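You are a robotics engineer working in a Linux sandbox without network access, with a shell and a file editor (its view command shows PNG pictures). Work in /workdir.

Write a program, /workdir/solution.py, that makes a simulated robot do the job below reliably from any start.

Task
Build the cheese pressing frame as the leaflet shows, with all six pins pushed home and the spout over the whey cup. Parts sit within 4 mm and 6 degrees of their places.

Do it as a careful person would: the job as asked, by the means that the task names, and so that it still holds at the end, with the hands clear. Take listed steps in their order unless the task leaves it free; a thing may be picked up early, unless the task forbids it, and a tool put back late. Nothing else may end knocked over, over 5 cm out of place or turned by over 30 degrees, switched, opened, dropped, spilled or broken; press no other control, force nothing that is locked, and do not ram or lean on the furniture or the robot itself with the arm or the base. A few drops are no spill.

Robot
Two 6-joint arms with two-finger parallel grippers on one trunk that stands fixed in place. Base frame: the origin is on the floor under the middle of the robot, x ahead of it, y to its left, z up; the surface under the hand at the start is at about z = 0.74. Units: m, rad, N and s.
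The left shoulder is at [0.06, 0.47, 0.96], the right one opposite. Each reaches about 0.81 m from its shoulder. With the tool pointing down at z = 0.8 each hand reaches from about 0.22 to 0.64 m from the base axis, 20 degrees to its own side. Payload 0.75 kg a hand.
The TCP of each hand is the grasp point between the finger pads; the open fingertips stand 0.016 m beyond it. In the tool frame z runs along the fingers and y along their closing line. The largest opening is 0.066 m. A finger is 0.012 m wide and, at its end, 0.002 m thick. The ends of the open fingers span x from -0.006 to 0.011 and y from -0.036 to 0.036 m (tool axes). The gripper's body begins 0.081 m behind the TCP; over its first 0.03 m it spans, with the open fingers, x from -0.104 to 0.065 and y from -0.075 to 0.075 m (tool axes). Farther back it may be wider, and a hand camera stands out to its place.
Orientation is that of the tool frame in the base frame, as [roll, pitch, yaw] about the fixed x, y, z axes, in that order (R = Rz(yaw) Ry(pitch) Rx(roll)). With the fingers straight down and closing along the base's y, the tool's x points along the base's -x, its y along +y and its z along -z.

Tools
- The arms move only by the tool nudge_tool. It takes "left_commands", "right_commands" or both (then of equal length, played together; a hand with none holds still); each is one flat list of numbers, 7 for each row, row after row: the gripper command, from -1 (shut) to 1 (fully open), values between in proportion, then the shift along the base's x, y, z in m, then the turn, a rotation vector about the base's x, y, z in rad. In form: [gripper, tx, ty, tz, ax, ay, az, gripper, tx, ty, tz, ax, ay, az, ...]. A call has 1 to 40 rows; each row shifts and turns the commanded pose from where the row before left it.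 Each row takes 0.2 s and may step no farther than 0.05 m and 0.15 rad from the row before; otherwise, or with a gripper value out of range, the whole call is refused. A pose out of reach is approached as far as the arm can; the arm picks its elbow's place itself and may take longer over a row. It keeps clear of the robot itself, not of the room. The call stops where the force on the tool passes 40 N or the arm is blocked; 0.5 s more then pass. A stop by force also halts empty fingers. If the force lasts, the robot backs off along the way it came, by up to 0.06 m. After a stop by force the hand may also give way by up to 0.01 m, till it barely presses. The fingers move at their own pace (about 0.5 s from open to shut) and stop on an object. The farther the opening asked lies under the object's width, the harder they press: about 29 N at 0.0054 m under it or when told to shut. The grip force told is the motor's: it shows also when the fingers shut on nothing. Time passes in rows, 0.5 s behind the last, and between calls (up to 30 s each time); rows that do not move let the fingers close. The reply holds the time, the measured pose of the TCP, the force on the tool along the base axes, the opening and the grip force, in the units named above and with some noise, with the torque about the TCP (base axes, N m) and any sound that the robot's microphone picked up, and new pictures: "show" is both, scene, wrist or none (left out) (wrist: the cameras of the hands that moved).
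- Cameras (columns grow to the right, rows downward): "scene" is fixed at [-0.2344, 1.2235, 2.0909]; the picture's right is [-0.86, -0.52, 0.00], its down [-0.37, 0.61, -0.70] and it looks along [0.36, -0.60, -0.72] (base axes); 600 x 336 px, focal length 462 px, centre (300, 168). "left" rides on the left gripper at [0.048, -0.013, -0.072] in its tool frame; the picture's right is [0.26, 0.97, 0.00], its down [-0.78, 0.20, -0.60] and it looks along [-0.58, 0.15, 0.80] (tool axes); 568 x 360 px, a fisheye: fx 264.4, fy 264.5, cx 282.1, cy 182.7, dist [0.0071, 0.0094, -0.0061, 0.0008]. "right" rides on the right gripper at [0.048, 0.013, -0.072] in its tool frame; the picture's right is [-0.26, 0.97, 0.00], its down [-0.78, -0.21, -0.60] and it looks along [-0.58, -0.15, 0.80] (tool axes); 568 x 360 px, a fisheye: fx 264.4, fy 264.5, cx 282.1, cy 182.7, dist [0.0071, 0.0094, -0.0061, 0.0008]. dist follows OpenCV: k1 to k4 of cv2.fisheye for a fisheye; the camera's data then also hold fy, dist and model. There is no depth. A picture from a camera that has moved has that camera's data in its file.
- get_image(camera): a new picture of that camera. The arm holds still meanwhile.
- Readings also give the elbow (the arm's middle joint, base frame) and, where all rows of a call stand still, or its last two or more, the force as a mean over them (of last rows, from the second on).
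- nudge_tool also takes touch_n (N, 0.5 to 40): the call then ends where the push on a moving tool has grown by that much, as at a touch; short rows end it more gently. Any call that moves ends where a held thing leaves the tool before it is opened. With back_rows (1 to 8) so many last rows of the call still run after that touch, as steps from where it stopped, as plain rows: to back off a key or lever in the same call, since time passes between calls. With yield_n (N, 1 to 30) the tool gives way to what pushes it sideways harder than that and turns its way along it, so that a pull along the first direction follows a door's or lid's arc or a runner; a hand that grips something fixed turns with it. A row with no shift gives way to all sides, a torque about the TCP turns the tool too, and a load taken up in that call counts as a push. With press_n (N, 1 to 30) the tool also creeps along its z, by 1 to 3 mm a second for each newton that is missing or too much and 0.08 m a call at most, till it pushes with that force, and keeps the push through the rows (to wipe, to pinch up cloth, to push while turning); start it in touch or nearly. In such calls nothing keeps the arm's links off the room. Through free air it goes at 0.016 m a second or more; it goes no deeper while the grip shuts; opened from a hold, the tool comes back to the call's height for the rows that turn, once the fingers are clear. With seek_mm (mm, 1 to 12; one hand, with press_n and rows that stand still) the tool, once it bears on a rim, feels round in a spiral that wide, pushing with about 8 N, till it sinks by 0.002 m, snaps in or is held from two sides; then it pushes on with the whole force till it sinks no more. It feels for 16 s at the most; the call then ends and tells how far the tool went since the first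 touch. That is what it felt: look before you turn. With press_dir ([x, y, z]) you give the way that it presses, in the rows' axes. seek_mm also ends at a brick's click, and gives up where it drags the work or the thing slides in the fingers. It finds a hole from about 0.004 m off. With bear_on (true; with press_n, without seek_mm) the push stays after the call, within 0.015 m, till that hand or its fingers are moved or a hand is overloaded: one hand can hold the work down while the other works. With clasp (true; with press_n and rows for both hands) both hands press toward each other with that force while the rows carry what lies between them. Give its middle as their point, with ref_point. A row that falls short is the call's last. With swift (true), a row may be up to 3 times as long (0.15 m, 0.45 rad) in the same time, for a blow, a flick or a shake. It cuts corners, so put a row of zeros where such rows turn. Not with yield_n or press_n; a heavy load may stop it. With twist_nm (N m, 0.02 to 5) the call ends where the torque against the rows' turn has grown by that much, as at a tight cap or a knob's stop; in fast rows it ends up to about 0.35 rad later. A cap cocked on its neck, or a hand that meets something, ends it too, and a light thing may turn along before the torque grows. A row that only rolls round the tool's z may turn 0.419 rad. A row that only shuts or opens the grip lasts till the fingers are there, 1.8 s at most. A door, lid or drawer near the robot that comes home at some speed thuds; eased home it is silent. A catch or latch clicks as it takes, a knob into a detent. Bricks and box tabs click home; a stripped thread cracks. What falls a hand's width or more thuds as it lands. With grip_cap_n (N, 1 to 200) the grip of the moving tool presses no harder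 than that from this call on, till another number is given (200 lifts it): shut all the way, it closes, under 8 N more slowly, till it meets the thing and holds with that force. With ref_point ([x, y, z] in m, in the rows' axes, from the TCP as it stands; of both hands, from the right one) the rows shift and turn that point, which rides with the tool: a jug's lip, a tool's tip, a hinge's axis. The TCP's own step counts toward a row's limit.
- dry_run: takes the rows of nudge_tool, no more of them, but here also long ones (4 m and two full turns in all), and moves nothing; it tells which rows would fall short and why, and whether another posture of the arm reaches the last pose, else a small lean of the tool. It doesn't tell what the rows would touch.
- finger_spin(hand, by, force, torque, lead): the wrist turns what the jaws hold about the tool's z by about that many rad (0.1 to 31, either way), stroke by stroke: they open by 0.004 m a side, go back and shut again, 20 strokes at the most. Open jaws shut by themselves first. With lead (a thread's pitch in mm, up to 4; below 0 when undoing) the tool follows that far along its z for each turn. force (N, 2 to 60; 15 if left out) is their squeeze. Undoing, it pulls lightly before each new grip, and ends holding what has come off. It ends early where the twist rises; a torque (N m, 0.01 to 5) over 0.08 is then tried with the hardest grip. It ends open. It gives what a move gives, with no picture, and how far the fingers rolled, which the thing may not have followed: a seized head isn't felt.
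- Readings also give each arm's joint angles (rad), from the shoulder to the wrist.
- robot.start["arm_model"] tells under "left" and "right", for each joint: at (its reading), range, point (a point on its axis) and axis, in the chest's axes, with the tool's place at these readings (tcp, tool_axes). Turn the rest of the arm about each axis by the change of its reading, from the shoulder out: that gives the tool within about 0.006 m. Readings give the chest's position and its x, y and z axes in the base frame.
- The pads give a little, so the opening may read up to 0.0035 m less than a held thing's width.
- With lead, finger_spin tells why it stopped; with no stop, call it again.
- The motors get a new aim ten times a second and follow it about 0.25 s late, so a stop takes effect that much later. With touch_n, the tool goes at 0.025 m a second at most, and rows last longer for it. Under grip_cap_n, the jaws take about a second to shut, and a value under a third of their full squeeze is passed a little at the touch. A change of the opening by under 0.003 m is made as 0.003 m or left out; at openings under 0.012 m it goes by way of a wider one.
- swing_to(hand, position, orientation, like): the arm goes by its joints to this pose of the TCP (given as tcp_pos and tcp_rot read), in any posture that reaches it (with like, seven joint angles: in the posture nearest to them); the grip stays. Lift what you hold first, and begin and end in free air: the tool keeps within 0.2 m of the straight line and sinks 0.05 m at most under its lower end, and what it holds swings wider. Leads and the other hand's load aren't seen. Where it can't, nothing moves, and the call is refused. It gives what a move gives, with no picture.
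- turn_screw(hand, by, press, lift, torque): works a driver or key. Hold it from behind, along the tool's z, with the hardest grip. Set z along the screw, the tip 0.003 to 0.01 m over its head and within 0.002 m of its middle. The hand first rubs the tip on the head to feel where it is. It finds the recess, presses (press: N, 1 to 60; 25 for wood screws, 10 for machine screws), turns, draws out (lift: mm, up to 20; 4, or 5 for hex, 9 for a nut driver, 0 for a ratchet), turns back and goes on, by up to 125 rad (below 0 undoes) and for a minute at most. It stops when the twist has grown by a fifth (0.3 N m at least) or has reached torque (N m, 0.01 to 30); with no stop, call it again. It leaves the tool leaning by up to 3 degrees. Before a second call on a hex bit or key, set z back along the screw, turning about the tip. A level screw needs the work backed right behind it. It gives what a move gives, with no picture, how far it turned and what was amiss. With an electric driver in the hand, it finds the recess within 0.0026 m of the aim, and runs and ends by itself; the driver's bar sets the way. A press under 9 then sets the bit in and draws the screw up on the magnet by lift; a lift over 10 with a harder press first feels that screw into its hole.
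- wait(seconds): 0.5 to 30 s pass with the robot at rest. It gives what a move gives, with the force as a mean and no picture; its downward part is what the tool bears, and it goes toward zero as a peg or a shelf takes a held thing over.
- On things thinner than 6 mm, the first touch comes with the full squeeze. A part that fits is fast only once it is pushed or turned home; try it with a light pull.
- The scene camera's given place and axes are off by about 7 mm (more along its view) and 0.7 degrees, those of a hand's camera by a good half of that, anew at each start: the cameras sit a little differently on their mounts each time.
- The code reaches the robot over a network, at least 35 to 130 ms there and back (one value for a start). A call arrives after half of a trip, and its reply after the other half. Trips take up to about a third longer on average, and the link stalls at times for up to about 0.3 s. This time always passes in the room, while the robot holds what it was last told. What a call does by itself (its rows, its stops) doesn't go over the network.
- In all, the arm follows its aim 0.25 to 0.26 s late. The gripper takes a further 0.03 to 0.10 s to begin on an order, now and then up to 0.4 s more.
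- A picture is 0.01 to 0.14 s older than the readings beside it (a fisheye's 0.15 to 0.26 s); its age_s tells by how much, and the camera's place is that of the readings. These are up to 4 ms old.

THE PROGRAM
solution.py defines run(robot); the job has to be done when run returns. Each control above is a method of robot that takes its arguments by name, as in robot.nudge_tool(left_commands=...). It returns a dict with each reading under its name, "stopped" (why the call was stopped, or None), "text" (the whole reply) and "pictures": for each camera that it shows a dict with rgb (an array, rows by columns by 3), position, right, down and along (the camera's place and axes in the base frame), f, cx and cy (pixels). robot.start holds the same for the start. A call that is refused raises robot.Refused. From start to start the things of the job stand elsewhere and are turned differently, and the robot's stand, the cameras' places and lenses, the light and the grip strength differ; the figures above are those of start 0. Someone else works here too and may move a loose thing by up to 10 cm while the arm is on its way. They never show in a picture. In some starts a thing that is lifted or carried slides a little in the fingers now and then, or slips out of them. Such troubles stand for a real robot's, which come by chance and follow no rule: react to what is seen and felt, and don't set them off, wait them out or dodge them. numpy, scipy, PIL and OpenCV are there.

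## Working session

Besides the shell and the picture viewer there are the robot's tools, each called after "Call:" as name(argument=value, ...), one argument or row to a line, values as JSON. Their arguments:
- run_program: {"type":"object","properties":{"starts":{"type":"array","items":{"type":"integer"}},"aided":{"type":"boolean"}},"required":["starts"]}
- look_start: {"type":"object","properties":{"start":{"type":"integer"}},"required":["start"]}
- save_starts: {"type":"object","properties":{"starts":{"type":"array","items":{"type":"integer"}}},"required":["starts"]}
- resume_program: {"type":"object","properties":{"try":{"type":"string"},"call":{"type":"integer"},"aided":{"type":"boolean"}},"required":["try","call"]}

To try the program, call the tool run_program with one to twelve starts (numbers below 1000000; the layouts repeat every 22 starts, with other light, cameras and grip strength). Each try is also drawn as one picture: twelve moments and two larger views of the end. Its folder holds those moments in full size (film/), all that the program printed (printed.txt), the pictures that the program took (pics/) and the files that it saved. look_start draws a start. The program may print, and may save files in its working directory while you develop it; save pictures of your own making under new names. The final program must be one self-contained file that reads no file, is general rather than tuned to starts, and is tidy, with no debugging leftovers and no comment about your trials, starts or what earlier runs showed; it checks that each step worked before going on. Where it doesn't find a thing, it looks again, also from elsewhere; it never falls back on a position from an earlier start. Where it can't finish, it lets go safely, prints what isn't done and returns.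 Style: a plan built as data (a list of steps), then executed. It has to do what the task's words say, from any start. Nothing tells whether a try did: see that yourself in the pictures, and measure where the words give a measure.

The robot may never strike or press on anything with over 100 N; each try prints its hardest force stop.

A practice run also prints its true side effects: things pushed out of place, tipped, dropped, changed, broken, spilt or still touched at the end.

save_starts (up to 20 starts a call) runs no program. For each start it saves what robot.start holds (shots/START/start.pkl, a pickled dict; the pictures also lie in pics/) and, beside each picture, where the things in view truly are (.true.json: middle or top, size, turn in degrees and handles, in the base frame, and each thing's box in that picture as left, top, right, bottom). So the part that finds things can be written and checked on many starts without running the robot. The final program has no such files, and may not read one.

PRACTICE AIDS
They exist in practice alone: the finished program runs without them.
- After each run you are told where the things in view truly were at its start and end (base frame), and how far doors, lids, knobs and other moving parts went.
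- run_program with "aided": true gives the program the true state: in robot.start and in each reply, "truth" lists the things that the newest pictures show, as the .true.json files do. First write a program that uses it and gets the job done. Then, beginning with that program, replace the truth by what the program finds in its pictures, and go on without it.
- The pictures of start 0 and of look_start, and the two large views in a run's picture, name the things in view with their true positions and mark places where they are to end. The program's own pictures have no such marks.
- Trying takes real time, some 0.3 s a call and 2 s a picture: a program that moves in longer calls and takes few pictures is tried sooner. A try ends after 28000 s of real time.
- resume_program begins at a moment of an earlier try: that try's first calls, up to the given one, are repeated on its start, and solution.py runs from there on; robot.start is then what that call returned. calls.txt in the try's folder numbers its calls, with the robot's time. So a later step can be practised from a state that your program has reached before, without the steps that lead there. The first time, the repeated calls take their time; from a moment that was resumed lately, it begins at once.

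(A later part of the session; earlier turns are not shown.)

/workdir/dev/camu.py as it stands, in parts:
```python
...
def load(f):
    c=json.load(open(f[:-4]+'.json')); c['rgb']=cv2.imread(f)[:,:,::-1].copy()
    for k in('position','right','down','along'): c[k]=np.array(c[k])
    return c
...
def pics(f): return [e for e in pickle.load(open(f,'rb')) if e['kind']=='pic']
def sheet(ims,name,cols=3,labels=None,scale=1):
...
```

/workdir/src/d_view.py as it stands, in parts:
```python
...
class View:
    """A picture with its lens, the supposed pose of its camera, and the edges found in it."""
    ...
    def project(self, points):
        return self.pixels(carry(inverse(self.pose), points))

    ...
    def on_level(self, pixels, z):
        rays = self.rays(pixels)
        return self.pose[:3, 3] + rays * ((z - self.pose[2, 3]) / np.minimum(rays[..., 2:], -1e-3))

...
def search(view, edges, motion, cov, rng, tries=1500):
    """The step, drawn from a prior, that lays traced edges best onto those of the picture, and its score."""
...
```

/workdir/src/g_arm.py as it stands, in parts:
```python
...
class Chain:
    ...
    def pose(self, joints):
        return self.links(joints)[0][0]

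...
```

```bash
cd /workdir; cat dev/core.py dev/base1.py dev/survey.py dev/fit1.py dev/ba.py
```

```text
# loads the source files into one namespace
import glob,sys,os
sys.path.insert(0,'/workdir/dev')
for _f in sorted(glob.glob('/workdir/src/*.py')):
    exec(compile(open(_f).read(),_f,'exec'),globals())
import pickle,json,time
from camu import pics,sheet
np.set_printoptions(precision=4, suppress=True, linewidth=170)
def tcp_of(r,side):
    a=r[side+'_tcp_rot']; return frame(r[side+'_tcp_pos'],rz(a[2])@ry(a[1])@rx(a[0]))
def draw(view,bodies,screens=(),scale=2,crop=None,gamma=1,flip=True):
    im=cv2.resize((255*(view.rgb/255)**gamma).astype(np.uint8),None,fx=scale,fy=scale,interpolation=cv2.INTER_CUBIC)
    for k,b in enumerate(bodies):
        _,_,px=visible(view,b,screens)
        for u,v in (px+0.5)*scale-0.5:
            cv2.circle(im,(int(u*16),int(v*16)),12,[(0,255,0),(255,0,255),(0,255,255)][k%3],-1,cv2.LINE_AA,4)
    if crop is not None:
        x,y,w,h=[int(c*scale) for c in crop]; x=int(np.clip(x,0,im.shape[1]-w)); y=int(np.clip(y,0,im.shape[0]-h)); im=im[y:y+h,x:x+w]
    return im[::-1,::-1] if flip else im
import numpy as np, cv2, pickle, time
from scipy.spatial.transform import Rotation as Rot
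np.set_printoptions(precision=4, suppress=True, linewidth=160)
def Rrpy(r): return Rot.from_euler('xyz', r).as_matrix()
def Rv(v): return Rot.from_rotvec(v).as_matrix()
def logR(R): return Rot.from_matrix(R).as_rotvec()
def Rz(a): c,s=np.cos(a),np.sin(a); return np.array([[c,-s,0],[s,c,0],[0,0,1.]])
def Ry(a): c,s=np.cos(a),np.sin(a); return np.array([[c,0,s],[0,1.,0],[-s,0,c]])
def Rx(a): c,s=np.cos(a),np.sin(a); return np.array([[1.,0,0],[0,c,-s],[0,s,c]])
DOWN=np.diag([-1.,1,-1])
D=np.pi/180
LO=np.array([-3.054,-1.815,0.035,-3.054,-1.83,-3.054]);HI=np.array([3.054,1.22,3.1,3.054,2.199,3.054])
def fk(side,q):
    s=1 if side=='right' else -1
    p=np.array([0.06,-0.47*s,0.96]); R=Rz(s*q[0])@Ry(q[1]); p=p+R@[0.06,0,0.3]
    R=R@Ry(q[2]); p=p+R@[0,0,0.3]; R=R@Rz(s*q[3])@Ry(q[4])@Rz(s*q[5])
    return p+R[:,2]*0.1997,R
def ik(side,p,R):
    s=1 if side=='right' else -1
    w=p-R[:,2]*0.1997-np.array([0.06,-0.47*s,0.96]); a=np.arctan2(w[1],w[0]); r=np.hypot(w[0],w[1]); d=np.linalg.norm(w)
    l1=np.hypot(.3,.06); c=(d*d-l1*l1-.09)/(2*l1*.3)
    if abs(c)>1: return []
    e=np.arccos(c); t=np.arctan2(r,w[2])-np.arctan2(.3*np.sin(e),l1+.3*np.cos(e)); o=np.arctan2(.06,.3)
    q2=t-o; q3=e+o
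    M=(Rz(a)@Ry(q2+q3)).T@R; out=[]
    for f in (1,-1):
        q=np.array([s*a,q2,q3,s*np.arctan2(f*M[1,2],f*M[0,2]),f*np.arccos(np.clip(M[2,2],-1,1)),s*np.arctan2(f*M[2,1],-f*M[2,0])])
        if (q>LO).all() and (q<HI).all(): out.append(q)
    return out
LOG=[]
def save(name='log.pkl'): pickle.dump(LOG,open(name,'wb'))
class Arm:
    def __init__(s, robot, side):
        s.robot=robot; s.side=side; s.r=robot.start; s.sg=1 if side=='left' else -1
        s.p,s.R=s.read(); s.g=s.r[side+'_finger_gap']/0.033-1; s.g=min(1,s.g)
    def read(s):
        return np.array(s.r[s.side+'_tcp_pos']), Rrpy(s.r[s.side+'_tcp_rot'])
    def q(s): return np.delete(s.r[s.side+'_joint angles'],2)
    def go(s,p=None,R=None,g=None,step=0.03,rstep=0.1,hold=0,verbose=True,**kw):
        p=s.p if p is None else np.array(p,float); R=s.R if R is None else R
        if g is not None: s.g=g
        dp=p-s.p; dr=logR(R@s.R.T)
        n=max(1,int(np.ceil(max(np.linalg.norm(dp)/step,np.linalg.norm(dr)/rstep))))
        rows=[[s.g,*(dp/n),*(dr/n)]]*n+[[s.g,0,0,0,0,0,0]]*hold
        while rows:
            ch,rows=rows[:40],rows[40:]
            s.r=s.robot.nudge_tool(**{s.side+'_commands':[float(x) for r in ch for x in r]},**kw)
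            if s.r['stopped']: break
        s.p,s.R=p,R
        mp,mR=s.read()
        LOG.append(dict(kind='move',side=s.side,p=p,R=R,r={k:v for k,v in s.r.items() if k!='pictures'}))
        if verbose or s.r['stopped']:
            print(s.side,'cmd',p,'err',mp-p,'rerr',logR(mR@R.T),'F',s.r[s.side+'_wrist_force'],'gap',s.r[s.side+'_finger_gap'],'stop',s.r['stopped'],'t',s.r['clock'])
        if np.linalg.norm(mp-p)>0.03 or np.linalg.norm(logR(mR@R.T))>0.15:
            print('OFF',s.r['text'][-400:]); s.p,s.R=mp,mR
        return s.r
    def pic(s,tag=''):
        r=s.robot.get_image(camera=s.side)
        LOG.append(dict(kind='pic',tag=tag,side=s.side,pic=r['pictures'][s.side],truth=r.get('truth'),r={k:v for k,v in s.r.items() if k!='pictures'}))
        return r
    def view(s,target,dist,yaw=0,pitch=0,tag='',off=0):
        R=Rz(yaw*D)@Ry(-pitch*D)@DOWN
        a=np.array([-0.58,0.15*s.sg,0.80]); a=Ry(off*D)@a
        p=np.array(target)-dist*(R@a)-R@np.array([0.048,-0.013*s.sg,-0.072])
        sol=[q for q in ik(s.side,p,R) if q[4]>0]
        if not sol or p[2]<0.80: print('skip',tag,p); return
        if np.linalg.norm(p-s.p)>0.08 and min(p[2],s.p[2])<0.88:
            s.go([s.p[0],s.p[1],max(s.p[2],0.88)],verbose=False) if ik(s.side,np.array([s.p[0],s.p[1],max(s.p[2],0.88)]),s.R) else None
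        s.go(p,R,hold=2,verbose=False,step=0.04,rstep=0.14); s.pic(tag)
def run(robot):
    A={s:Arm(robot,s) for s in('left','right')}
    LOG.append(dict(kind='start',start=robot.start))
    for tl,tr in (((0.36,0.10),(0.34,-0.14)),((0.57,0.14),(0.56,-0.10)),((0.64,0.40),(0.66,-0.33)),((0.50,0.55),(0.52,-0.46)),((0.32,0.52),(0.32,-0.44)),((0.40,0.32),(0.42,-0.27))):
        cmd={}
        T={}
        for (s,a),t in zip(A.items(),(tl,tr)):
            d=np.array(t)-[0.06,0.47*a.sg]; az=np.arctan2(d[1],d[0]); tilt=np.interp(np.hypot(*d),[0.3,0.5,0.7],[28,20,5])
            R=Rz(az*0.7)@Ry(tilt*D)@DOWN; ax=R@np.array([-0.58,0.15*a.sg,0.80]); c=np.array([*t,0.74])-ax*0.33/-ax[2]; p=c-R@np.array([0.048,-0.013*a.sg,-0.072]); T[s]=(p,R)
            if not ik(s,p,R): print('no ik',s,t)
        n=max(int(np.ceil(max(np.linalg.norm(T[s][0]-a.p)/0.04,np.linalg.norm(logR(T[s][1]@a.R.T))/0.12))) for s,a in A.items())
        for s,a in A.items():
            p,R=T[s]; cmd[s+'_commands']=[1,*((p-a.p)/n),*(logR(R@a.R.T)/n)]*n+[1,0,0,0,0,0,0]*2; cmd[s+'_commands']=[float(v) for v in cmd[s+'_commands']]; a.p,a.R=p,R
        r=robot.nudge_tool(**cmd)
        if r['stopped']: print(r['stopped'])
        for s,a in A.items(): a.r=r; a.pic()
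    save()
from models import *
os.chdir('/workdir')
P=pics('runs/005_start17/log.pkl')
makers['p']=lambda d:FINGERS[1]; makers['m']=lambda d:FINGERS[-1]
ba=BA(dims,makers)
def lying(c,yaw,L):  # top toward yaw
    z=np.array([np.cos(yaw*DEG),np.sin(yaw*DEG),0]); x=np.cross(EZ,z); R=np.array([x,np.cross(z,x),z]).T
    return frame(np.array(c)-z*L/2,R)
def up(x,y,yaw=0): return frame([x,y,0.74],rz(yaw*DEG))
flat=lambda s,a:spread(np.array([s,s,0.05])*MM,np.array([0.05,0.05,a])*DEG)
def add(n,k,T,cov): ba.things[n]=dict(kind=k,pose=T,prior=T,cov=cov)
add('base','base',up(0.388,0.048,1),flat(8,3))
add('tall','tall',lying((0.545,0.342,0.753),73,0.195),flat(.5,.4)); add('short','short',lying((0.456,0.376,0.753),84,0.155),flat(.5,.4))
add('plunger','plunger',lying((0.281,0.439,0.75),108,0.119),flat(.5,.4))
add('bar','bar',up(0.366,0.364,-4),flat(.4,.4)); add('lever','lever',up(0.525,0.077,2),flat(.4,.4))
add('dish','dish',up(0.463-0.018*np.sin(3*DEG),-0.198+0.018,93),flat(.6,.4))
for n,x,y in(('mould',.454,-.37),('follower',.342,-.133),('peg',.296,-.432),('large',.365,-.23),('middling',.548,-.336),('small',.366,-.394)): add(n,n,up(x,y),flat(.4,.01))
add('cup','cup',up(0.284,0.25),flat(8,.01))
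add('pin1','pin',frame([0.322,-0.215,0.748],rz(28*DEG)),spread(.6*MM,np.array([3,3,1])*DEG))
add('pin2','pin',frame([0.224,-0.405,0.748],rz(180*DEG)),spread(.6*MM,np.array([3,3,1])*DEG))
add('pin3','pin',frame([0.322,-0.277,0.748],rz(176*DEG)@ry(-11*DEG)),spread(1.5*MM,np.array([3,3,1])*DEG))
# fingers -> camera mounts
fb=BA({},dict(p=makers['p'],m=makers['m']))
for k in 'pm': fb.things[k]=dict(kind=k,pose=np.eye(4),prior=np.eye(4),cov=spread(1e-6,1e-6))
for i in (13,14,19,37,40,46):
    e=P[i]; v=View(e['pic']); T=inverse(tcp_of(e['r'],e['side']))@v.pose; gap=e['r'][e['side']+'_finger_gap']
    fb.cams.setdefault(e['side'],dict(pose=T,prior=T,cov=spread(3.5*MM,0.3*DEG)))
    fb.obs.append(dict(view=v,cam=e['side'],items=[('p',frame([0,gap/2,0])),('m',frame([0,-gap/2,0]))]))
rng=np.random.default_rng(0)
for k in fb.cams: fb.coarse(k,spread(3.5*MM,0.3*DEG),rng)
for r in (4,3,2,1.5,1.2): fb.step(r)
for k,c in fb.cams.items(): print(k,step_to(c['prior'],c['pose'])*[1e3,1e3,1e3,57,57,57])
for i,e in enumerate(P):
    v=View(e['pic']); c=fb.cams[e['side']]; tcp=v.pose@inverse(c['prior']); v.pose=tcp@c['pose']; gap=e['r'][e['side']+'_finger_gap']
    # mask fingers
    rows,cols=np.indices(v.free.shape); rays=v.rays(np.stack([cols,rows],-1).reshape(-1,2)); eye=v.pose[:3,3]; m=np.zeros(len(rays),bool)
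    for sg in(1,-1):
        X=inverse(tcp@frame([0,sg*gap/2,0])); m|=FINGERS[sg].hides(carry(X,eye),carry(X,eye+rays*0.2),1*MM)
    v.free[m.reshape(v.free.shape)]=0
    items=[(n,np.eye(4)) for n,t in ba.things.items() if np.linalg.norm(t['pose'][:3,3]-eye)<0.4]
    ba.cams[i]=dict(pose=v.pose.copy(),prior=v.pose.copy(),cov=spread(10*MM,3*DEG),tcp=tcp,mount=c['pose'])
    ba.obs.append(dict(view=v,cam=i,items=items))
t=time.time()
print([round(ba.coarse(i,spread(6*MM,1.5*DEG),rng),2) for i in ba.cams],time.time()-t)
for r in (5,4,3): print(ba.step(r,False))
for r in (4,3,3,2,2,1.5,1.5,1.2,1.2): print(ba.step(r),end=' ')
ba.report(); print(time.time()-t)
for o in ba.obs:
    c=ba.cams[o['cam']]; print(o['cam'],np.round(step_to(c['tcp'],c['pose']@inverse(c['mount']))*[1e3,1e3,1e3,57,57,57],1),round(np.average([a[2] for a in o['ag']],weights=[a[1] for a in o['ag']]),2))
pickle.dump((ba.dims,ba.cams,ba.things),open('dev/fit1.pkl','wb'))
I=[2,6,17,23,36,46]
for i in I: ba.obs[i]['view'].pose=ba.cams[i]['pose']
sheet([draw(ba.obs[i]['view'],ba.bodies(ba.obs[i]),ba.bodies(ba.obs[i]),scale=1.7) for i in I],'v/a.png',2)
from core import *
class BA:
    """dims: dict name->[value,sigma]; makers: kind->fn(dims); things: name->(kind,pose,cov); obs: list of dict(view,cam key,items=[(thing,extra pose)])"""
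    def __init__(s,dims,makers):
        s.dims=dims; s.d0={k:v[0] for k,v in dims.items()}; s.makers=makers; s.cams={}; s.things={}; s.obs=[]
    def shapes(s,over={}):
        d={k:v[0] for k,v in s.dims.items()}; d.update(over)
        return {k:m(d) for k,m in s.makers.items()}
    def bodies(s,o,sh=None):
        sh=sh or s.shapes()
        return [Body(sh[s.things[t]['kind']],X@s.things[t]['pose']) for t,X in o['items']]
    def step(s,reach,free_dims=True,sig=0.6):
        names=[k for k,v in s.dims.items() if v[1]>0 and free_dims]
        ci={k:len(names)+6*i for i,k in enumerate(s.cams)}; ti={k:len(names)+6*len(ci)+6*i for i,k in enumerate(s.things)}
        n=len(names)+6*len(ci)+6*len(ti); H=np.zeros((n,n)); g=np.zeros(n)
        sh=s.shapes(); eps=1e-4; alt={}
        for k in names:
            a=s.shapes({k:s.dims[k][0]+eps}); 
            alt[k]={kk:v for kk,v in a.items() if not(v.points.shape==sh[kk].points.shape and np.array_equal(v.points,sh[kk].points) and all(x[0].shape==y[0].shape and np.array_equal(x[0],y[0]) and np.array_equal(x[2],y[2]) for x,y in zip(v.rounds,sh[kk].rounds)))}
        tot=[];
        for o in s.obs:
            v=o['view']; v.pose=s.cams[o['cam']]['pose']; B=s.bodies(o,sh); o['ag']=[]
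            for (t,X),b in zip(o['items'],B):
                if t in o.get('skip',()): continue
                e=trace(v,b,B)
                if len(e.points)<8: continue
                off,w=measure(v,e,reach); w=w/sig**2*o.get('w',1)
                world=carry(b.pose,e.points); J=np.zeros((len(w),n))
                J[:,ci[o['cam']]:ci[o['cam']]+6]=-np.einsum('ni,nia->na',e.normals,e.motion(world,v.pose[:3,3]))
                J[:,ti[t]:ti[t]+6]=np.einsum('ni,nia->na',e.normals,e.motion(world,b.pose[:3,3]))
                eye=carry(inverse(b.pose),v.pose[:3,3]); allp=b.shape.edges(eye)[0]; idx=cKDTree(allp).query(e.points)[1]
                kind=s.things[t]['kind']; ns=np.einsum('ni,nij->nj',e.normals,e.slopes)
                for j,k in enumerate(names):
                    if kind in alt[k]:
                        p2=alt[k][kind].edges(eye)[0]
                        if p2.shape==allp.shape: J[:,j]=(((p2[idx]-e.points)/eps@b.pose[:3,:3].T)*ns).sum(1)
                H+=J.T@(J*w[:,None]); g+=J.T@(w*off); tot.append(((w*off**2).sum(),w.sum())); o['ag'].append((t,len(w),round(agreement(v,e),2)))
        for j,k in enumerate(names):
            p=1/s.dims[k][1]**2; H[j,j]+=p; g[j]+=p*(s.d0[k]-s.dims[k][0])
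        for D,I in((s.cams,ci),(s.things,ti)):
            for k,c in D.items():
                i=I[k]; p=np.linalg.inv(c['cov']); H[i:i+6,i:i+6]+=p; g[i:i+6]+=p@step_to(c['pose'],c['prior'])
        x=np.linalg.solve(H,g); s.C=np.linalg.inv(H); s.sd={k:np.sqrt(s.C[j,j]) for j,k in enumerate(names)}
        for j,k in enumerate(names): s.dims[k][0]+=x[j]
        for D,I in((s.cams,ci),(s.things,ti)):
            for k,c in D.items(): c['pose']=nudged(c['pose'],x[I[k]:I[k]+6]); c['sd']=np.sqrt(np.diag(s.C)[I[k]:I[k]+6])
        tot=np.array(tot).sum(0); return np.sqrt(tot[0]/tot[1])
    def coarse(s,cam,cov,rng):
        os_=[o for o in s.obs if o['cam']==cam]; o=os_[0]; v=o['view']; v.pose=s.cams[cam]['pose']; B=s.bodies(o)
        E=[(trace(v,b,B),b) for (t,X),b in zip(o['items'],B) if t not in o.get('skip',())]
        M=np.vstack([-e.motion(carry(b.pose,e.points),v.pose[:3,3]) for e,b in E])
        e=Trace(*[np.concatenate([getattr(e,f) for e,b in E]) for f in('points','pixels','normals','slopes','weights')])
        x,sc=search(v,e,M,cov,rng,3000); s.cams[cam]['pose']=nudged(v.pose,x); return sc
    def report(s): print(' '.join(f"{k}={v[0]:.2f}({s.sd.get(k,0):.2f})" for k,v in s.dims.items()))
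```

View /workdir/start0/pics/000_scene.png

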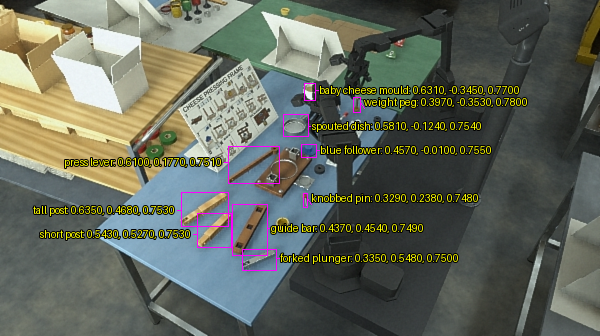

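```bash
cd /workdir; ls v | head -80; cat > /tmp/a.py <<'E'
import pickle,numpy as np
L=pickle.load(open('runs/010_start22/log.pkl','rb'))
print(L[0].keys(), L[0]['start'].keys())
print(L[1].keys()); 
for k,v in L[1].items():
    if k=='pic': print({a:(b if a!='rgb' else b.shape) for a,b in v.items()})
    elif k=='truth': print(v[:3])
    elif k=='r': print({a:b for a,b in v.items() if a not in('pictures','truth')})
    else: print(k,v)
print(L[0]['start']['arm_model']['left'])
E
python /tmp/a.py
```

```text
a.png
b.png
leaf_left.png
leaf_right.png
sc0.png
sc1.png
dict_keys(['kind', 'start']) dict_keys(['stopped', 'text', 'clock', 'left_tcp_pos', 'left_tcp_rot', 'left_wrist_force', 'left_moment', 'left_finger_gap', 'left_grip_force', 'left_joint angles', 'left_elbow', 'right_tcp_pos', 'right_tcp_rot', 'right_wrist_force', 'right_moment', 'right_finger_gap', 'right_grip_force', 'right_joint angles', 'right_elbow', 'chest position', 'chest axes', 'truth', 'pictures', 'arm_model'])
dict_keys(['kind', 'tag', 'side', 'pic', 'truth', 'r'])
kind pic
tag 
side left
{'position': array([0.2567, 0.112 , 1.0715]), 'right': array([0.3656, 0.9271, 0.0827]), 'down': array([ 0.8849, -0.3738,  0.2778]), 'along': array([ 0.2884, -0.0284, -0.9571]), 'f': 264.4, 'cx': 282.1, 'cy': 182.7, 'fy': 264.5, 'dist': array([ 0.0071,  0.0094, -0.0061,  0.0008]), 'model': 'fisheye', 'age_s': 0.224, 'rgb': (360, 568, 3)}
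[{'name': 'tall post', 'centre': [0.635, 0.468, 0.753], 'size': [0.026, 0.026, 0.195], 'yaw': 73.0, 'tilt': 90, 'foot_top_z': [0.74, 0.766]}, {'name': 'short post', 'centre': [0.543, 0.527, 0.753], 'size': [0.026, 0.026, 0.155], 'yaw': 86.0, 'tilt': 90, 'foot_top_z': [0.74, 0.766]}, {'name': 'spouted dish', 'centre': [0.581, -0.124, 0.754], 'size': [0.1, 0.136, 0.029], 'yaw': -11.0, 'tilt': 0, 'foot_top_z': [0.74, 0.769]}]
{'stopped': None, 'text': "clock: 2.2\nleft_tcp_pos: [0.2798, 0.1103, 0.9867]\nleft_tcp_rot: [-3.133, -0.367, 2.524]\nleft_wrist_force: [-5.0, 7.3, -1.5]\nleft_mean force: [-4.58, 6.43, -2.11]\nleft_moment: [-0.18, -0.09, 0.09]\nleft_finger_gap: 0.0661\nleft_grip_force: 0.0\nleft_joint angles: [0.962, 0.469, 0.0, 1.192, 0.133, 1.822, 0.354]\nleft_elbow: [0.1679, 0.3148, 1.1998]\nright_tcp_pos: [0.2693, -0.1446, 0.9885]\nright_tcp_rot: [3.131, -0.389, -2.543]\nright_wrist_force: [-2.9, -3.6, -1.1]\nright_mean force: [-3.08, -4.44, -1.33]\nright_moment: [0.12, -0.16, -0.01]\nright_finger_gap: 0.0661\nright_grip_force: 0.1\nright_joint angles: [0.93, 0.358, 0.0, 1.37, 0.136, 1.78, 0.335]\nright_elbow: [0.1558, -0.3409, 1.22]\nleft joints allow a turn about the tool's z of: [3.316, -2.618]\nright joints allow a turn about the tool's z of: [2.618, -3.316]\nchest position: [0.0001, -0.0, 0.96]\nchest axes: [[1.0, 0.0, 0.0], [0.0, 1.0, 0.0], [0.0, 0.0, 1.0]]", 'clock': 2.2, 'left_tcp_pos': [0.2798, 0.1103, 0.9867], 'left_tcp_rot': [-3.133, -0.367, 2.524], 'left_wrist_force': [-5.0, 7.3, -1.5], 'left_mean force': [-4.58, 6.43, -2.11], 'left_moment': [-0.18, -0.09, 0.09], 'left_finger_gap': 0.0661, 'left_grip_force': 0.0, 'left_joint angles': [0.962, 0.469, 0.0, 1.192, 0.133, 1.822, 0.354], 'left_elbow': [0.1679, 0.3148, 1.1998], 'right_tcp_pos': [0.2693, -0.1446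, 0.9885], 'right_tcp_rot': [3.131, -0.389, -2.543], 'right_wrist_force': [-2.9, -3.6, -1.1], 'right_mean force': [-3.08, -4.44, -1.33], 'right_moment': [0.12, -0.16, -0.01], 'right_finger_gap': 0.0661, 'right_grip_force': 0.1, 'right_joint angles': [0.93, 0.358, 0.0, 1.37, 0.136, 1.78, 0.335], 'right_elbow': [0.1558, -0.3409, 1.22], "left joints allow a turn about the tool's z of": [3.316, -2.618], "right joints allow a turn about the tool's z of": [2.618, -3.316], 'chest position': [0.0001, -0.0, 0.96], 'chest axes': [[1.0, 0.0, 0.0], [0.0, 1.0, 0.0], [0.0, 0.0, 1.0]]}
{'at': [0.87389, 0.10193, 0.0, 1.31947, -0.00035, 1.73364, 0.86987], 'range': [[-3.05433, 3.05433], [-1.81514, 1.22173], [0.0, 0.0], [0.03491, 3.10669], [-3.05433, 3.05433], [-1.8326, 2.19911], [-3.05433, 3.05433]], 'point': [[0.06, 0.47, -0.048], [0.06, 0.47, 0.0], [0.06, 0.47, 0.0], [0.1176, 0.4012, 0.2924], [0.2445, 0.2495, 0.3222], [0.308, 0.1737, 0.337], [0.3071, 0.1748, 0.2323]], 'axis': [[0.0, 0.0, -1.0], [0.7669, 0.6418, 0.0], [0.0, 0.0, 0.0], [0.7669, 0.6418, 0.0], [-0.6347, 0.7583, -0.1488], [0.7668, 0.6419, 0.0003], [0.0084, -0.0105, 0.9999]], 'slides': [False, False, False, False, False, False, False], 'tcp': [0.3064, 0.1758, 0.1373], 'tool_axes': [[-1.0, 0.0032, 0.0076], [0.0033, 0.9999, 0.0105], [-0.0076, 0.0105, -0.9999]]}
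```

```bash
cd /workdir; cat dev/camu.py | sed -n 25,41p; cat > /tmp/a.py <<'E'
import sys; sys.path.insert(0,'/workdir/dev')
from core import *
P=pics('runs/010_start22/log.pkl')
sheet([p['pic']['rgb'][::-1,::-1] for p in P],'v/a.png',3)
E
python /tmp/a.py
```

```text
        d=ray(c,u,v);M=np.eye(3)-np.outer(d,d);A+=M;b+=M@c['position']
    return np.linalg.solve(A,b)
def ortho(c,o,ex,ey,w,h,res):
    X,Y=np.meshgrid(np.arange(0,w,res),np.arange(0,h,res))
    uv=proj(c,np.array(o)+X[...,None]*np.array(ex)+Y[...,None]*np.array(ey)).astype(np.float32)
    return cv2.remap(c['rgb'],uv[...,0],uv[...,1],cv2.INTER_CUBIC)
import pickle
def pics(f): return [e for e in pickle.load(open(f,'rb')) if e['kind']=='pic']
def sheet(ims,name,cols=3,labels=None,scale=1):
    out=[]
    for i,im in enumerate(ims):
        im=np.ascontiguousarray(im[:,:,::-1])
        if scale!=1: im=cv2.resize(im,None,fx=scale,fy=scale,interpolation=cv2.INTER_CUBIC if scale>1 else cv2.INTER_AREA)
        if labels is not None: cv2.putText(im,str(labels[i]),(4,16),0,0.55,(0,255,255),1,cv2.LINE_AA)
        out.append(im)
    while len(out)%cols: out.append(np.zeros_like(out[0]))
    cv2.imwrite(name,np.vstack([np.hstack(out[r:r+cols]) for r in range(0,len(out),cols)]))
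```

View /workdir/v/a.png

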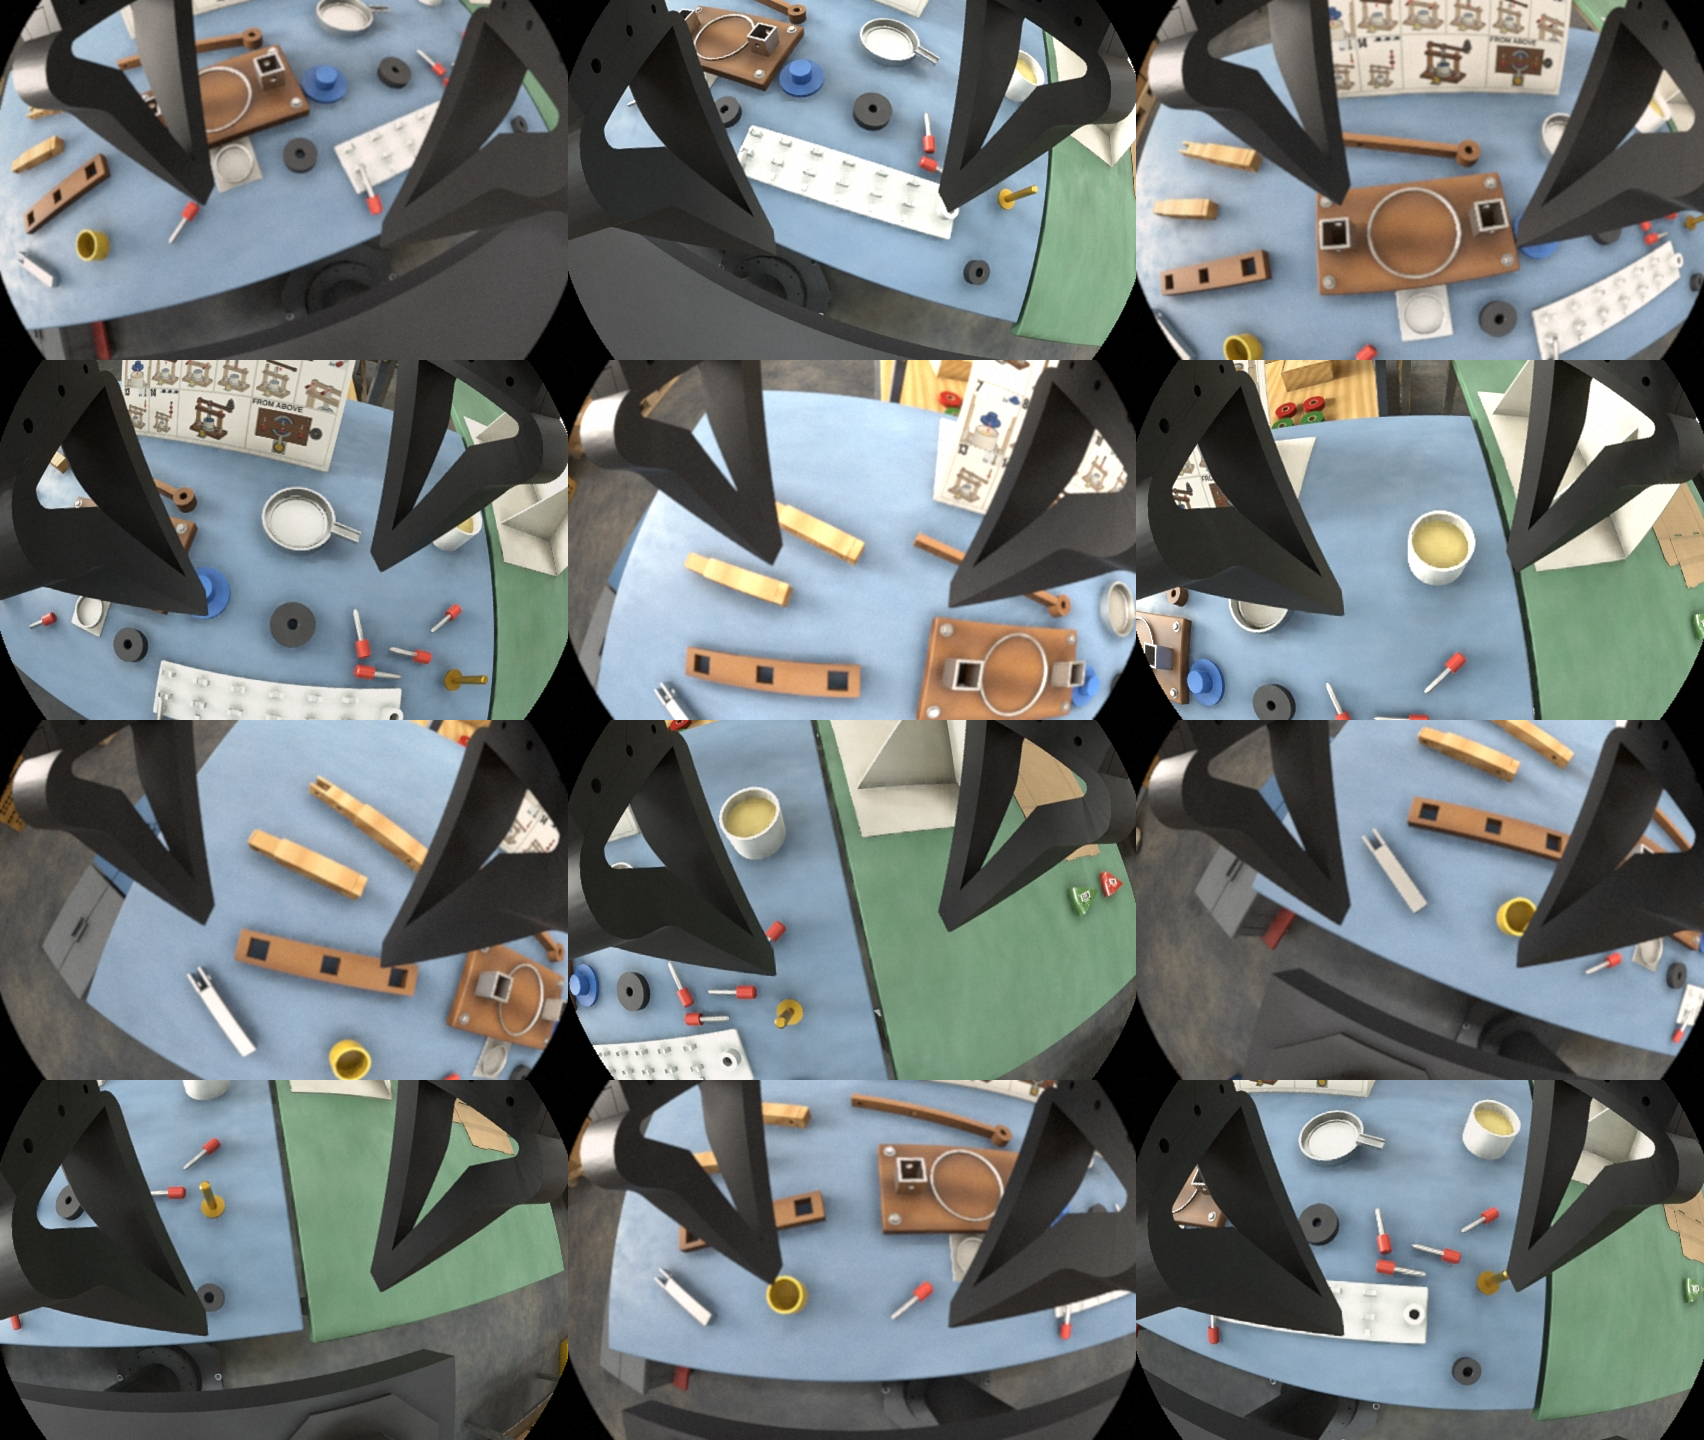

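```bash
cd /workdir; cat > /tmp/a.py <<'E'
import sys; sys.path.insert(0,'/workdir/dev')
from core import *
import re
F=sorted(glob.glob('runs/009_start*/log.pkl')+glob.glob('runs/01[01]_start*/log.pkl'),key=lambda f:int(re.search(r'start(\d+)',f)[1]))
sheet([pics(f)[[3,2,10,11][i%4]]['pic']['rgb'][::-1,::-1] for i,f in enumerate(F)],'v/a.png',4,labels=range(22,42),scale=0.75)
E
python /tmp/a.py
```

```text
(no output)
```

View /workdir/v/a.png

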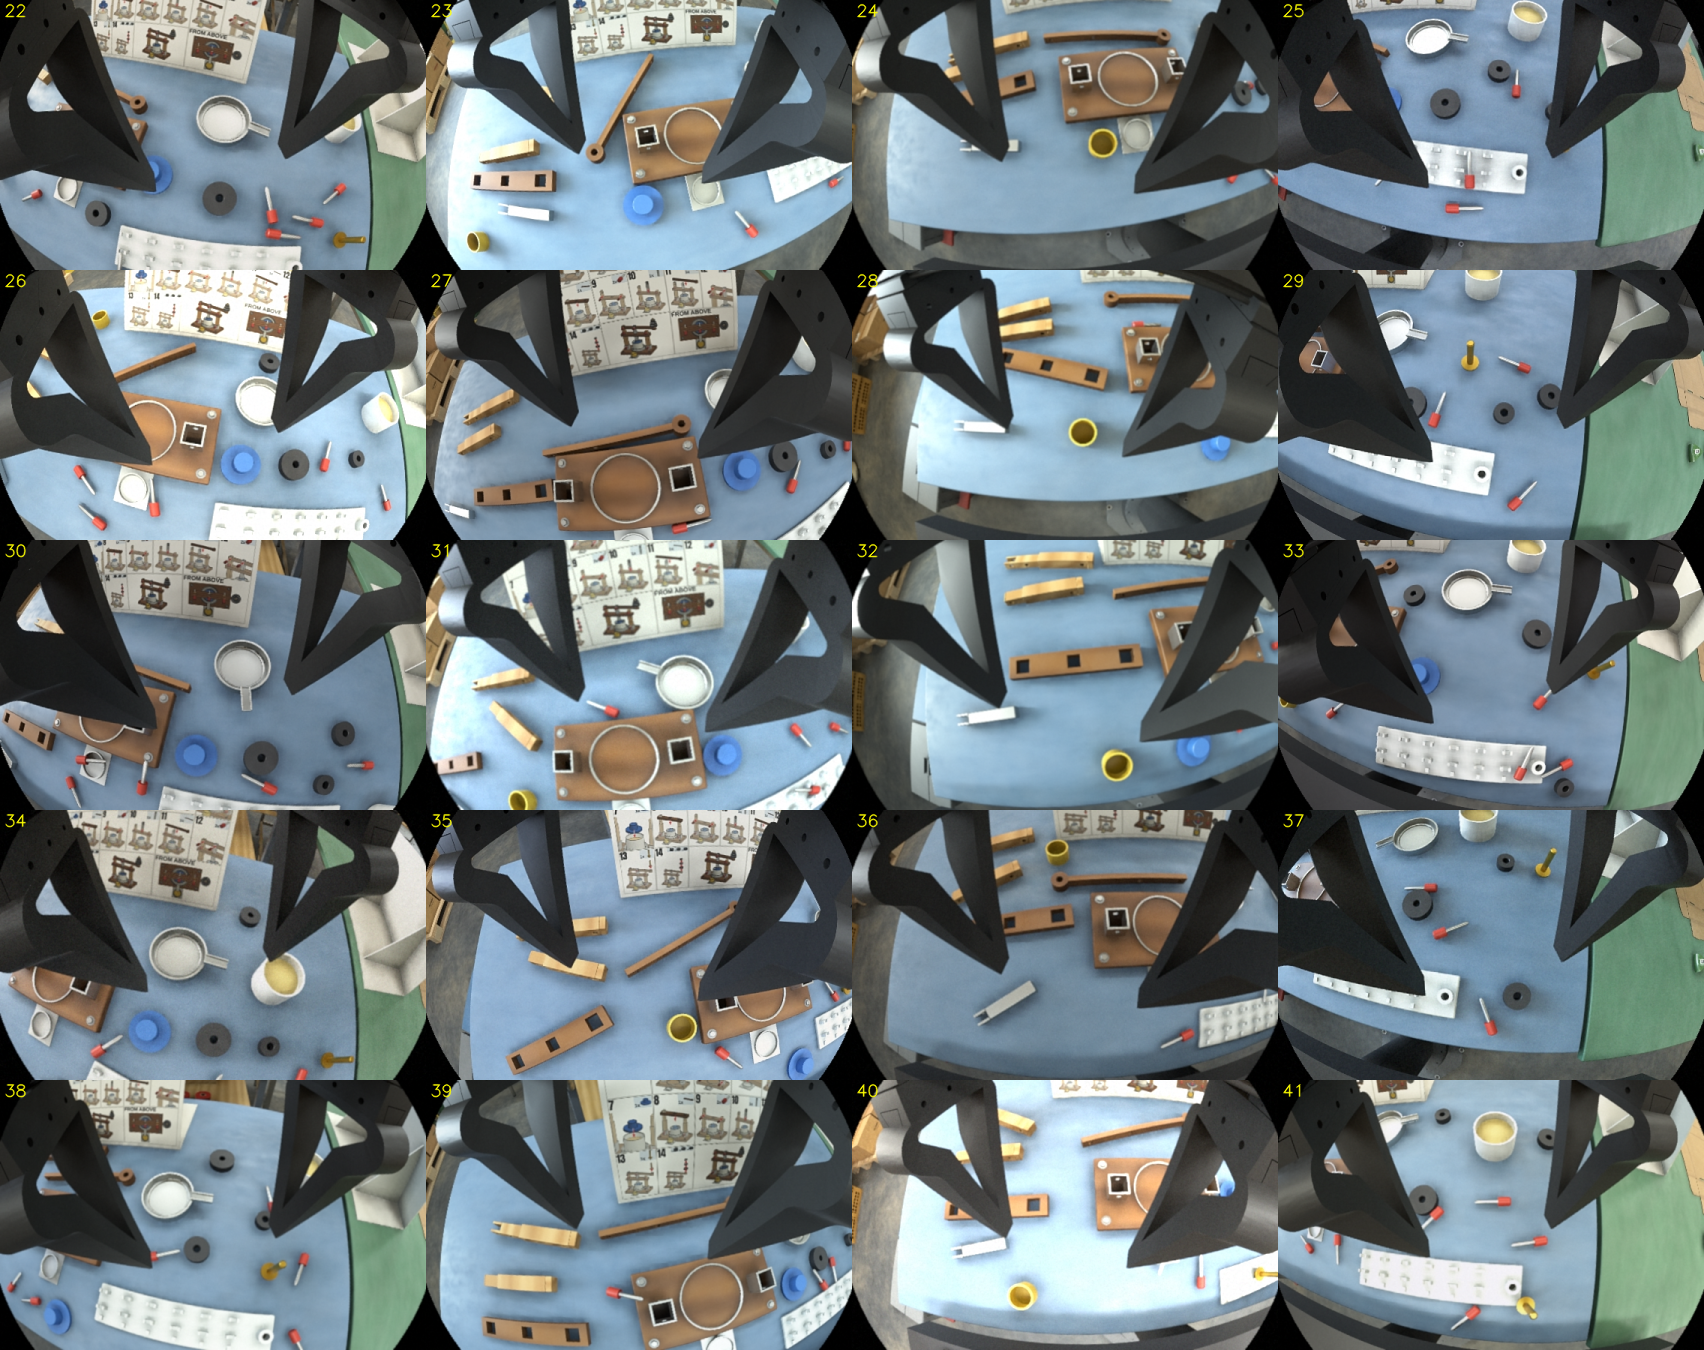

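```bash
cd /workdir; cat > /tmp/a.py <<'E'
import sys; sys.path.insert(0,'/workdir/dev')
from core import *
d,c,t=pickle.load(open('dev/fit3.pkl','rb'))
for k,v in t.items(): print(k,v['pose'][:3,3],np.round(np.degrees(np.arcsin(v['pose'][2,:3])),1))
P=pics('runs/010_start22/log.pkl')
print(sorted({x['name'] for p in P for x in p['truth']}))
for p in P:
    for x in p['truth']:
        if 'leaf' in x['name'] or 'pin' in x['name']: print(x)
    break
names=set()
for f in glob.glob('runs/01[01]*/log.pkl'):
    for p in pics(f): names|={x['name'] for x in p['truth']}
print(names)
# ortho of rack in start 17 with true cameras
P=pics('runs/005_start17/log.pkl')
ims=[]
for i,e in enumerate(P):
    v=View(e['pic']); v.pose=c[i]['pose']
    print(i,e['side'],np.round(v.on_level([[284,120]],0.74)[0][:2],2),round(v.pose[2,3]-.74,2),end=' | ')
E
python /tmp/a.py
```

```text
base [0.3801 0.0501 0.7402] [-0.1 -0.  89.9]
tall [0.5166 0.2486 0.7529] [-0.2 89.8 -0. ]
short [0.4476 0.2995 0.7529] [-0.1 89.9  0. ]
plunger [0.299  0.3827 0.7499] [-0. 90. -0.]
bar [0.3667 0.364  0.7401] [ 0.   0.2 89.8]
lever [0.5246 0.0768 0.74  ] [ 0.1  0.  89.9]
dish [ 0.4622 -0.18    0.7401] [-0.  0. 90.]
mould [ 0.4544 -0.3702  0.7401] [-0.  -0.1 89.9]
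follower [ 0.3421 -0.1333  0.7401] [ 0.  0. 90.]
peg [ 0.2961 -0.4322  0.74  ] [-0. -0. 90.]
large [ 0.365  -0.2299  0.7397] [-0. -0. 90.]
middling [ 0.5479 -0.3363  0.74  ] [ 0.  0. 90.]
small [ 0.3658 -0.3938  0.74  ] [ 0. -0. 90.]
cup [0.2835 0.2457 0.7401] [-0.  0. 90.]
pin1 [ 0.3221 -0.2142  0.7485] [ 1.5 -0.  88.5]
pin2 [ 0.2236 -0.4046  0.7485] [ 1.1  0.2 88.8]
pin3 [ 0.3209 -0.2764  0.7484] [ 2.   0.6 88. ]
['baby cheese mould', 'blue follower', 'forked plunger', 'guide bar', 'knobbed pin', 'large iron weight', 'press lever', 'short post', 'spouted dish', 'tall post', 'weight peg']
{'name': 'knobbed pin', 'centre': [0.287, 0.0, 0.755], 'size': [0.016, 0.062, 0.016], 'yaw': -89.0, 'tilt': 15, 'foot_top_z': [0.739, 0.771]}
{'name': 'knobbed pin', 'centre': [0.329, 0.238, 0.748], 'size': [0.016, 0.062, 0.016], 'yaw': 38.0, 'tilt': 0, 'foot_top_z': [0.74, 0.756]}
{'name': 'knobbed pin', 'centre': [0.399, -0.244, 0.748], 'size': [0.016, 0.062, 0.016], 'yaw': -2.0, 'tilt': 169, 'foot_top_z': [0.738, 0.757]}
{'name': 'knobbed pin', 'centre': [0.447, -0.211, 0.748], 'size': [0.016, 0.062, 0.016], 'yaw': -70.0, 'tilt': 0, 'foot_top_z': [0.74, 0.756]}
{'name': 'knobbed pin', 'centre': [0.429, -0.284, 0.748], 'size': [0.016, 0.062, 0.016], 'yaw': -7.0, 'tilt': 0, 'foot_top_z': [0.74, 0.756]}
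{'name': 'knobbed pin', 'centre': [0.481, -0.338, 0.748], 'size': [0.016, 0.062, 0.016], 'yaw': 39.0, 'tilt': 0, 'foot_top_z': [0.74, 0.756]}
{'spouted dish', 'tall post', 'knobbed pin', 'press lever', 'forked plunger', 'weight peg', 'middling iron weight', 'baby cheese mould', 'guide bar', 'small iron weight', 'large iron weight', 'blue follower', 'short post'}
0 left [0.34 0.04] 0.25 | 1 left [0.36 0.08] 0.24 | 2 left [0.38 0.1 ] 0.22 | 3 left [0.42 0.1 ] 0.2 | 4 left [0.4  0.11] 0.16 | 5 left [0.36 0.09] 0.16 | 6 left [0.35 0.05] 0.14 | 7 left [0.38 0.01] 0.19 | 8 left [0.37 0.05] 0.17 | 9 left [0.39 0.14] 0.16 | 10 left [0.4  0.14] 0.13 | 11 left [0.38 0.14] 0.19 | 12 left [0.4  0.16] 0.16 | 13 left [0.5  0.33] 0.18 | 14 left [0.5  0.33] 0.13 | 15 left [0.51 0.36] 0.17 | 16 left [0.41 0.36] 0.17 | 17 left [0.41 0.37] 0.13 | 18 left [0.42 0.4 ] 0.17 | 19 left [0.33 0.35] 0.18 | 20 left [0.32 0.36] 0.13 | 21 left [0.33 0.39] 0.17 | 22 left [0.24 0.42] 0.17 | 23 left [0.24 0.43] 0.14 | 24 left [0.25 0.47] 0.17 | 25 left [0.48 0.07] 0.14 | 26 left [0.49 0.1 ] 0.15 | 27 right [ 0.44 -0.  ] 0.2 | 28 right [ 0.4  -0.03] 0.15 | 29 right [0.37 0.03] 0.16 | 30 right [0.35 0.07] 0.14 | 31 right [ 0.4  -0.03] 0.16 | 32 right [ 0.39 -0.02] 0.12 | 33 right [ 0.41 -0.05] 0.16 | 34 right [ 0.43 -0.19] 0.17 | 35 right [ 0.42 -0.19] 0.13 | 36 right [ 0.43 -0.22] 0.17 | 37 right [ 0.42 -0.37] 0.21 | 38 right [ 0.44 -0.37] 0.17 | 39 right [ 0.43 -0.39] 0.21 | 40 right [ 0.26 -0.43] 0.23 | 41 right [ 0.28 -0.43] 0.19 | 42 right [ 0.28 -0.46] 0.23 | 43 right [ 0.3  -0.13] 0.17 | 44 right [ 0.3  -0.13] 0.13 | 45 right [ 0.31 -0.16] 0.17 | 46 right [ 0.28 -0.22] 0.17 | 47 right [ 0.28 -0.22] 0.13 | 48 right [ 0.29 -0.26] 0.17 | 
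```

```bash
cd /workdir; cat > /tmp/a.py <<'E'
import sys; sys.path.insert(0,'/workdir/dev')
from core import *
d,c,t=pickle.load(open('dev/fit3.pkl','rb'))
P=pics('runs/005_start17/log.pkl')
ims=[]
for i,z in ((46,.744),(47,.744),(40,.744),(43,.744)):
    v=View(P[i]['pic']); v.pose=c[i]['pose']
    Y,X=np.meshgrid(np.arange(-0.05,-0.45,-0.0005),np.arange(0.34,0.17,-0.0005))
    uv=v.project(np.stack([X,Y,X*0+z],-1)).astype(np.float32)
    im=cv2.remap(v.rgb,uv[...,0],uv[...,1],cv2.INTER_CUBIC).clip(0,255); im=(255*(im/255)**2).astype(np.uint8)
    im[::100,:,0]=255; im[:,::100,0]=255
    ims.append(im); print(v.pose[:3,3])
sheet(ims,'v/a.png',2)
sheet([P[i]['pic']['rgb'][::-1,::-1] for i in (47,46,25,26,0,27)],'v/b.png',3)
E
python /tmp/a.py
```

```text
[ 0.2855 -0.2035  0.9053]
[ 0.1886 -0.2231  0.8691]
[ 0.2593 -0.4035  0.9712]
[ 0.3037 -0.1096  0.9124]
```

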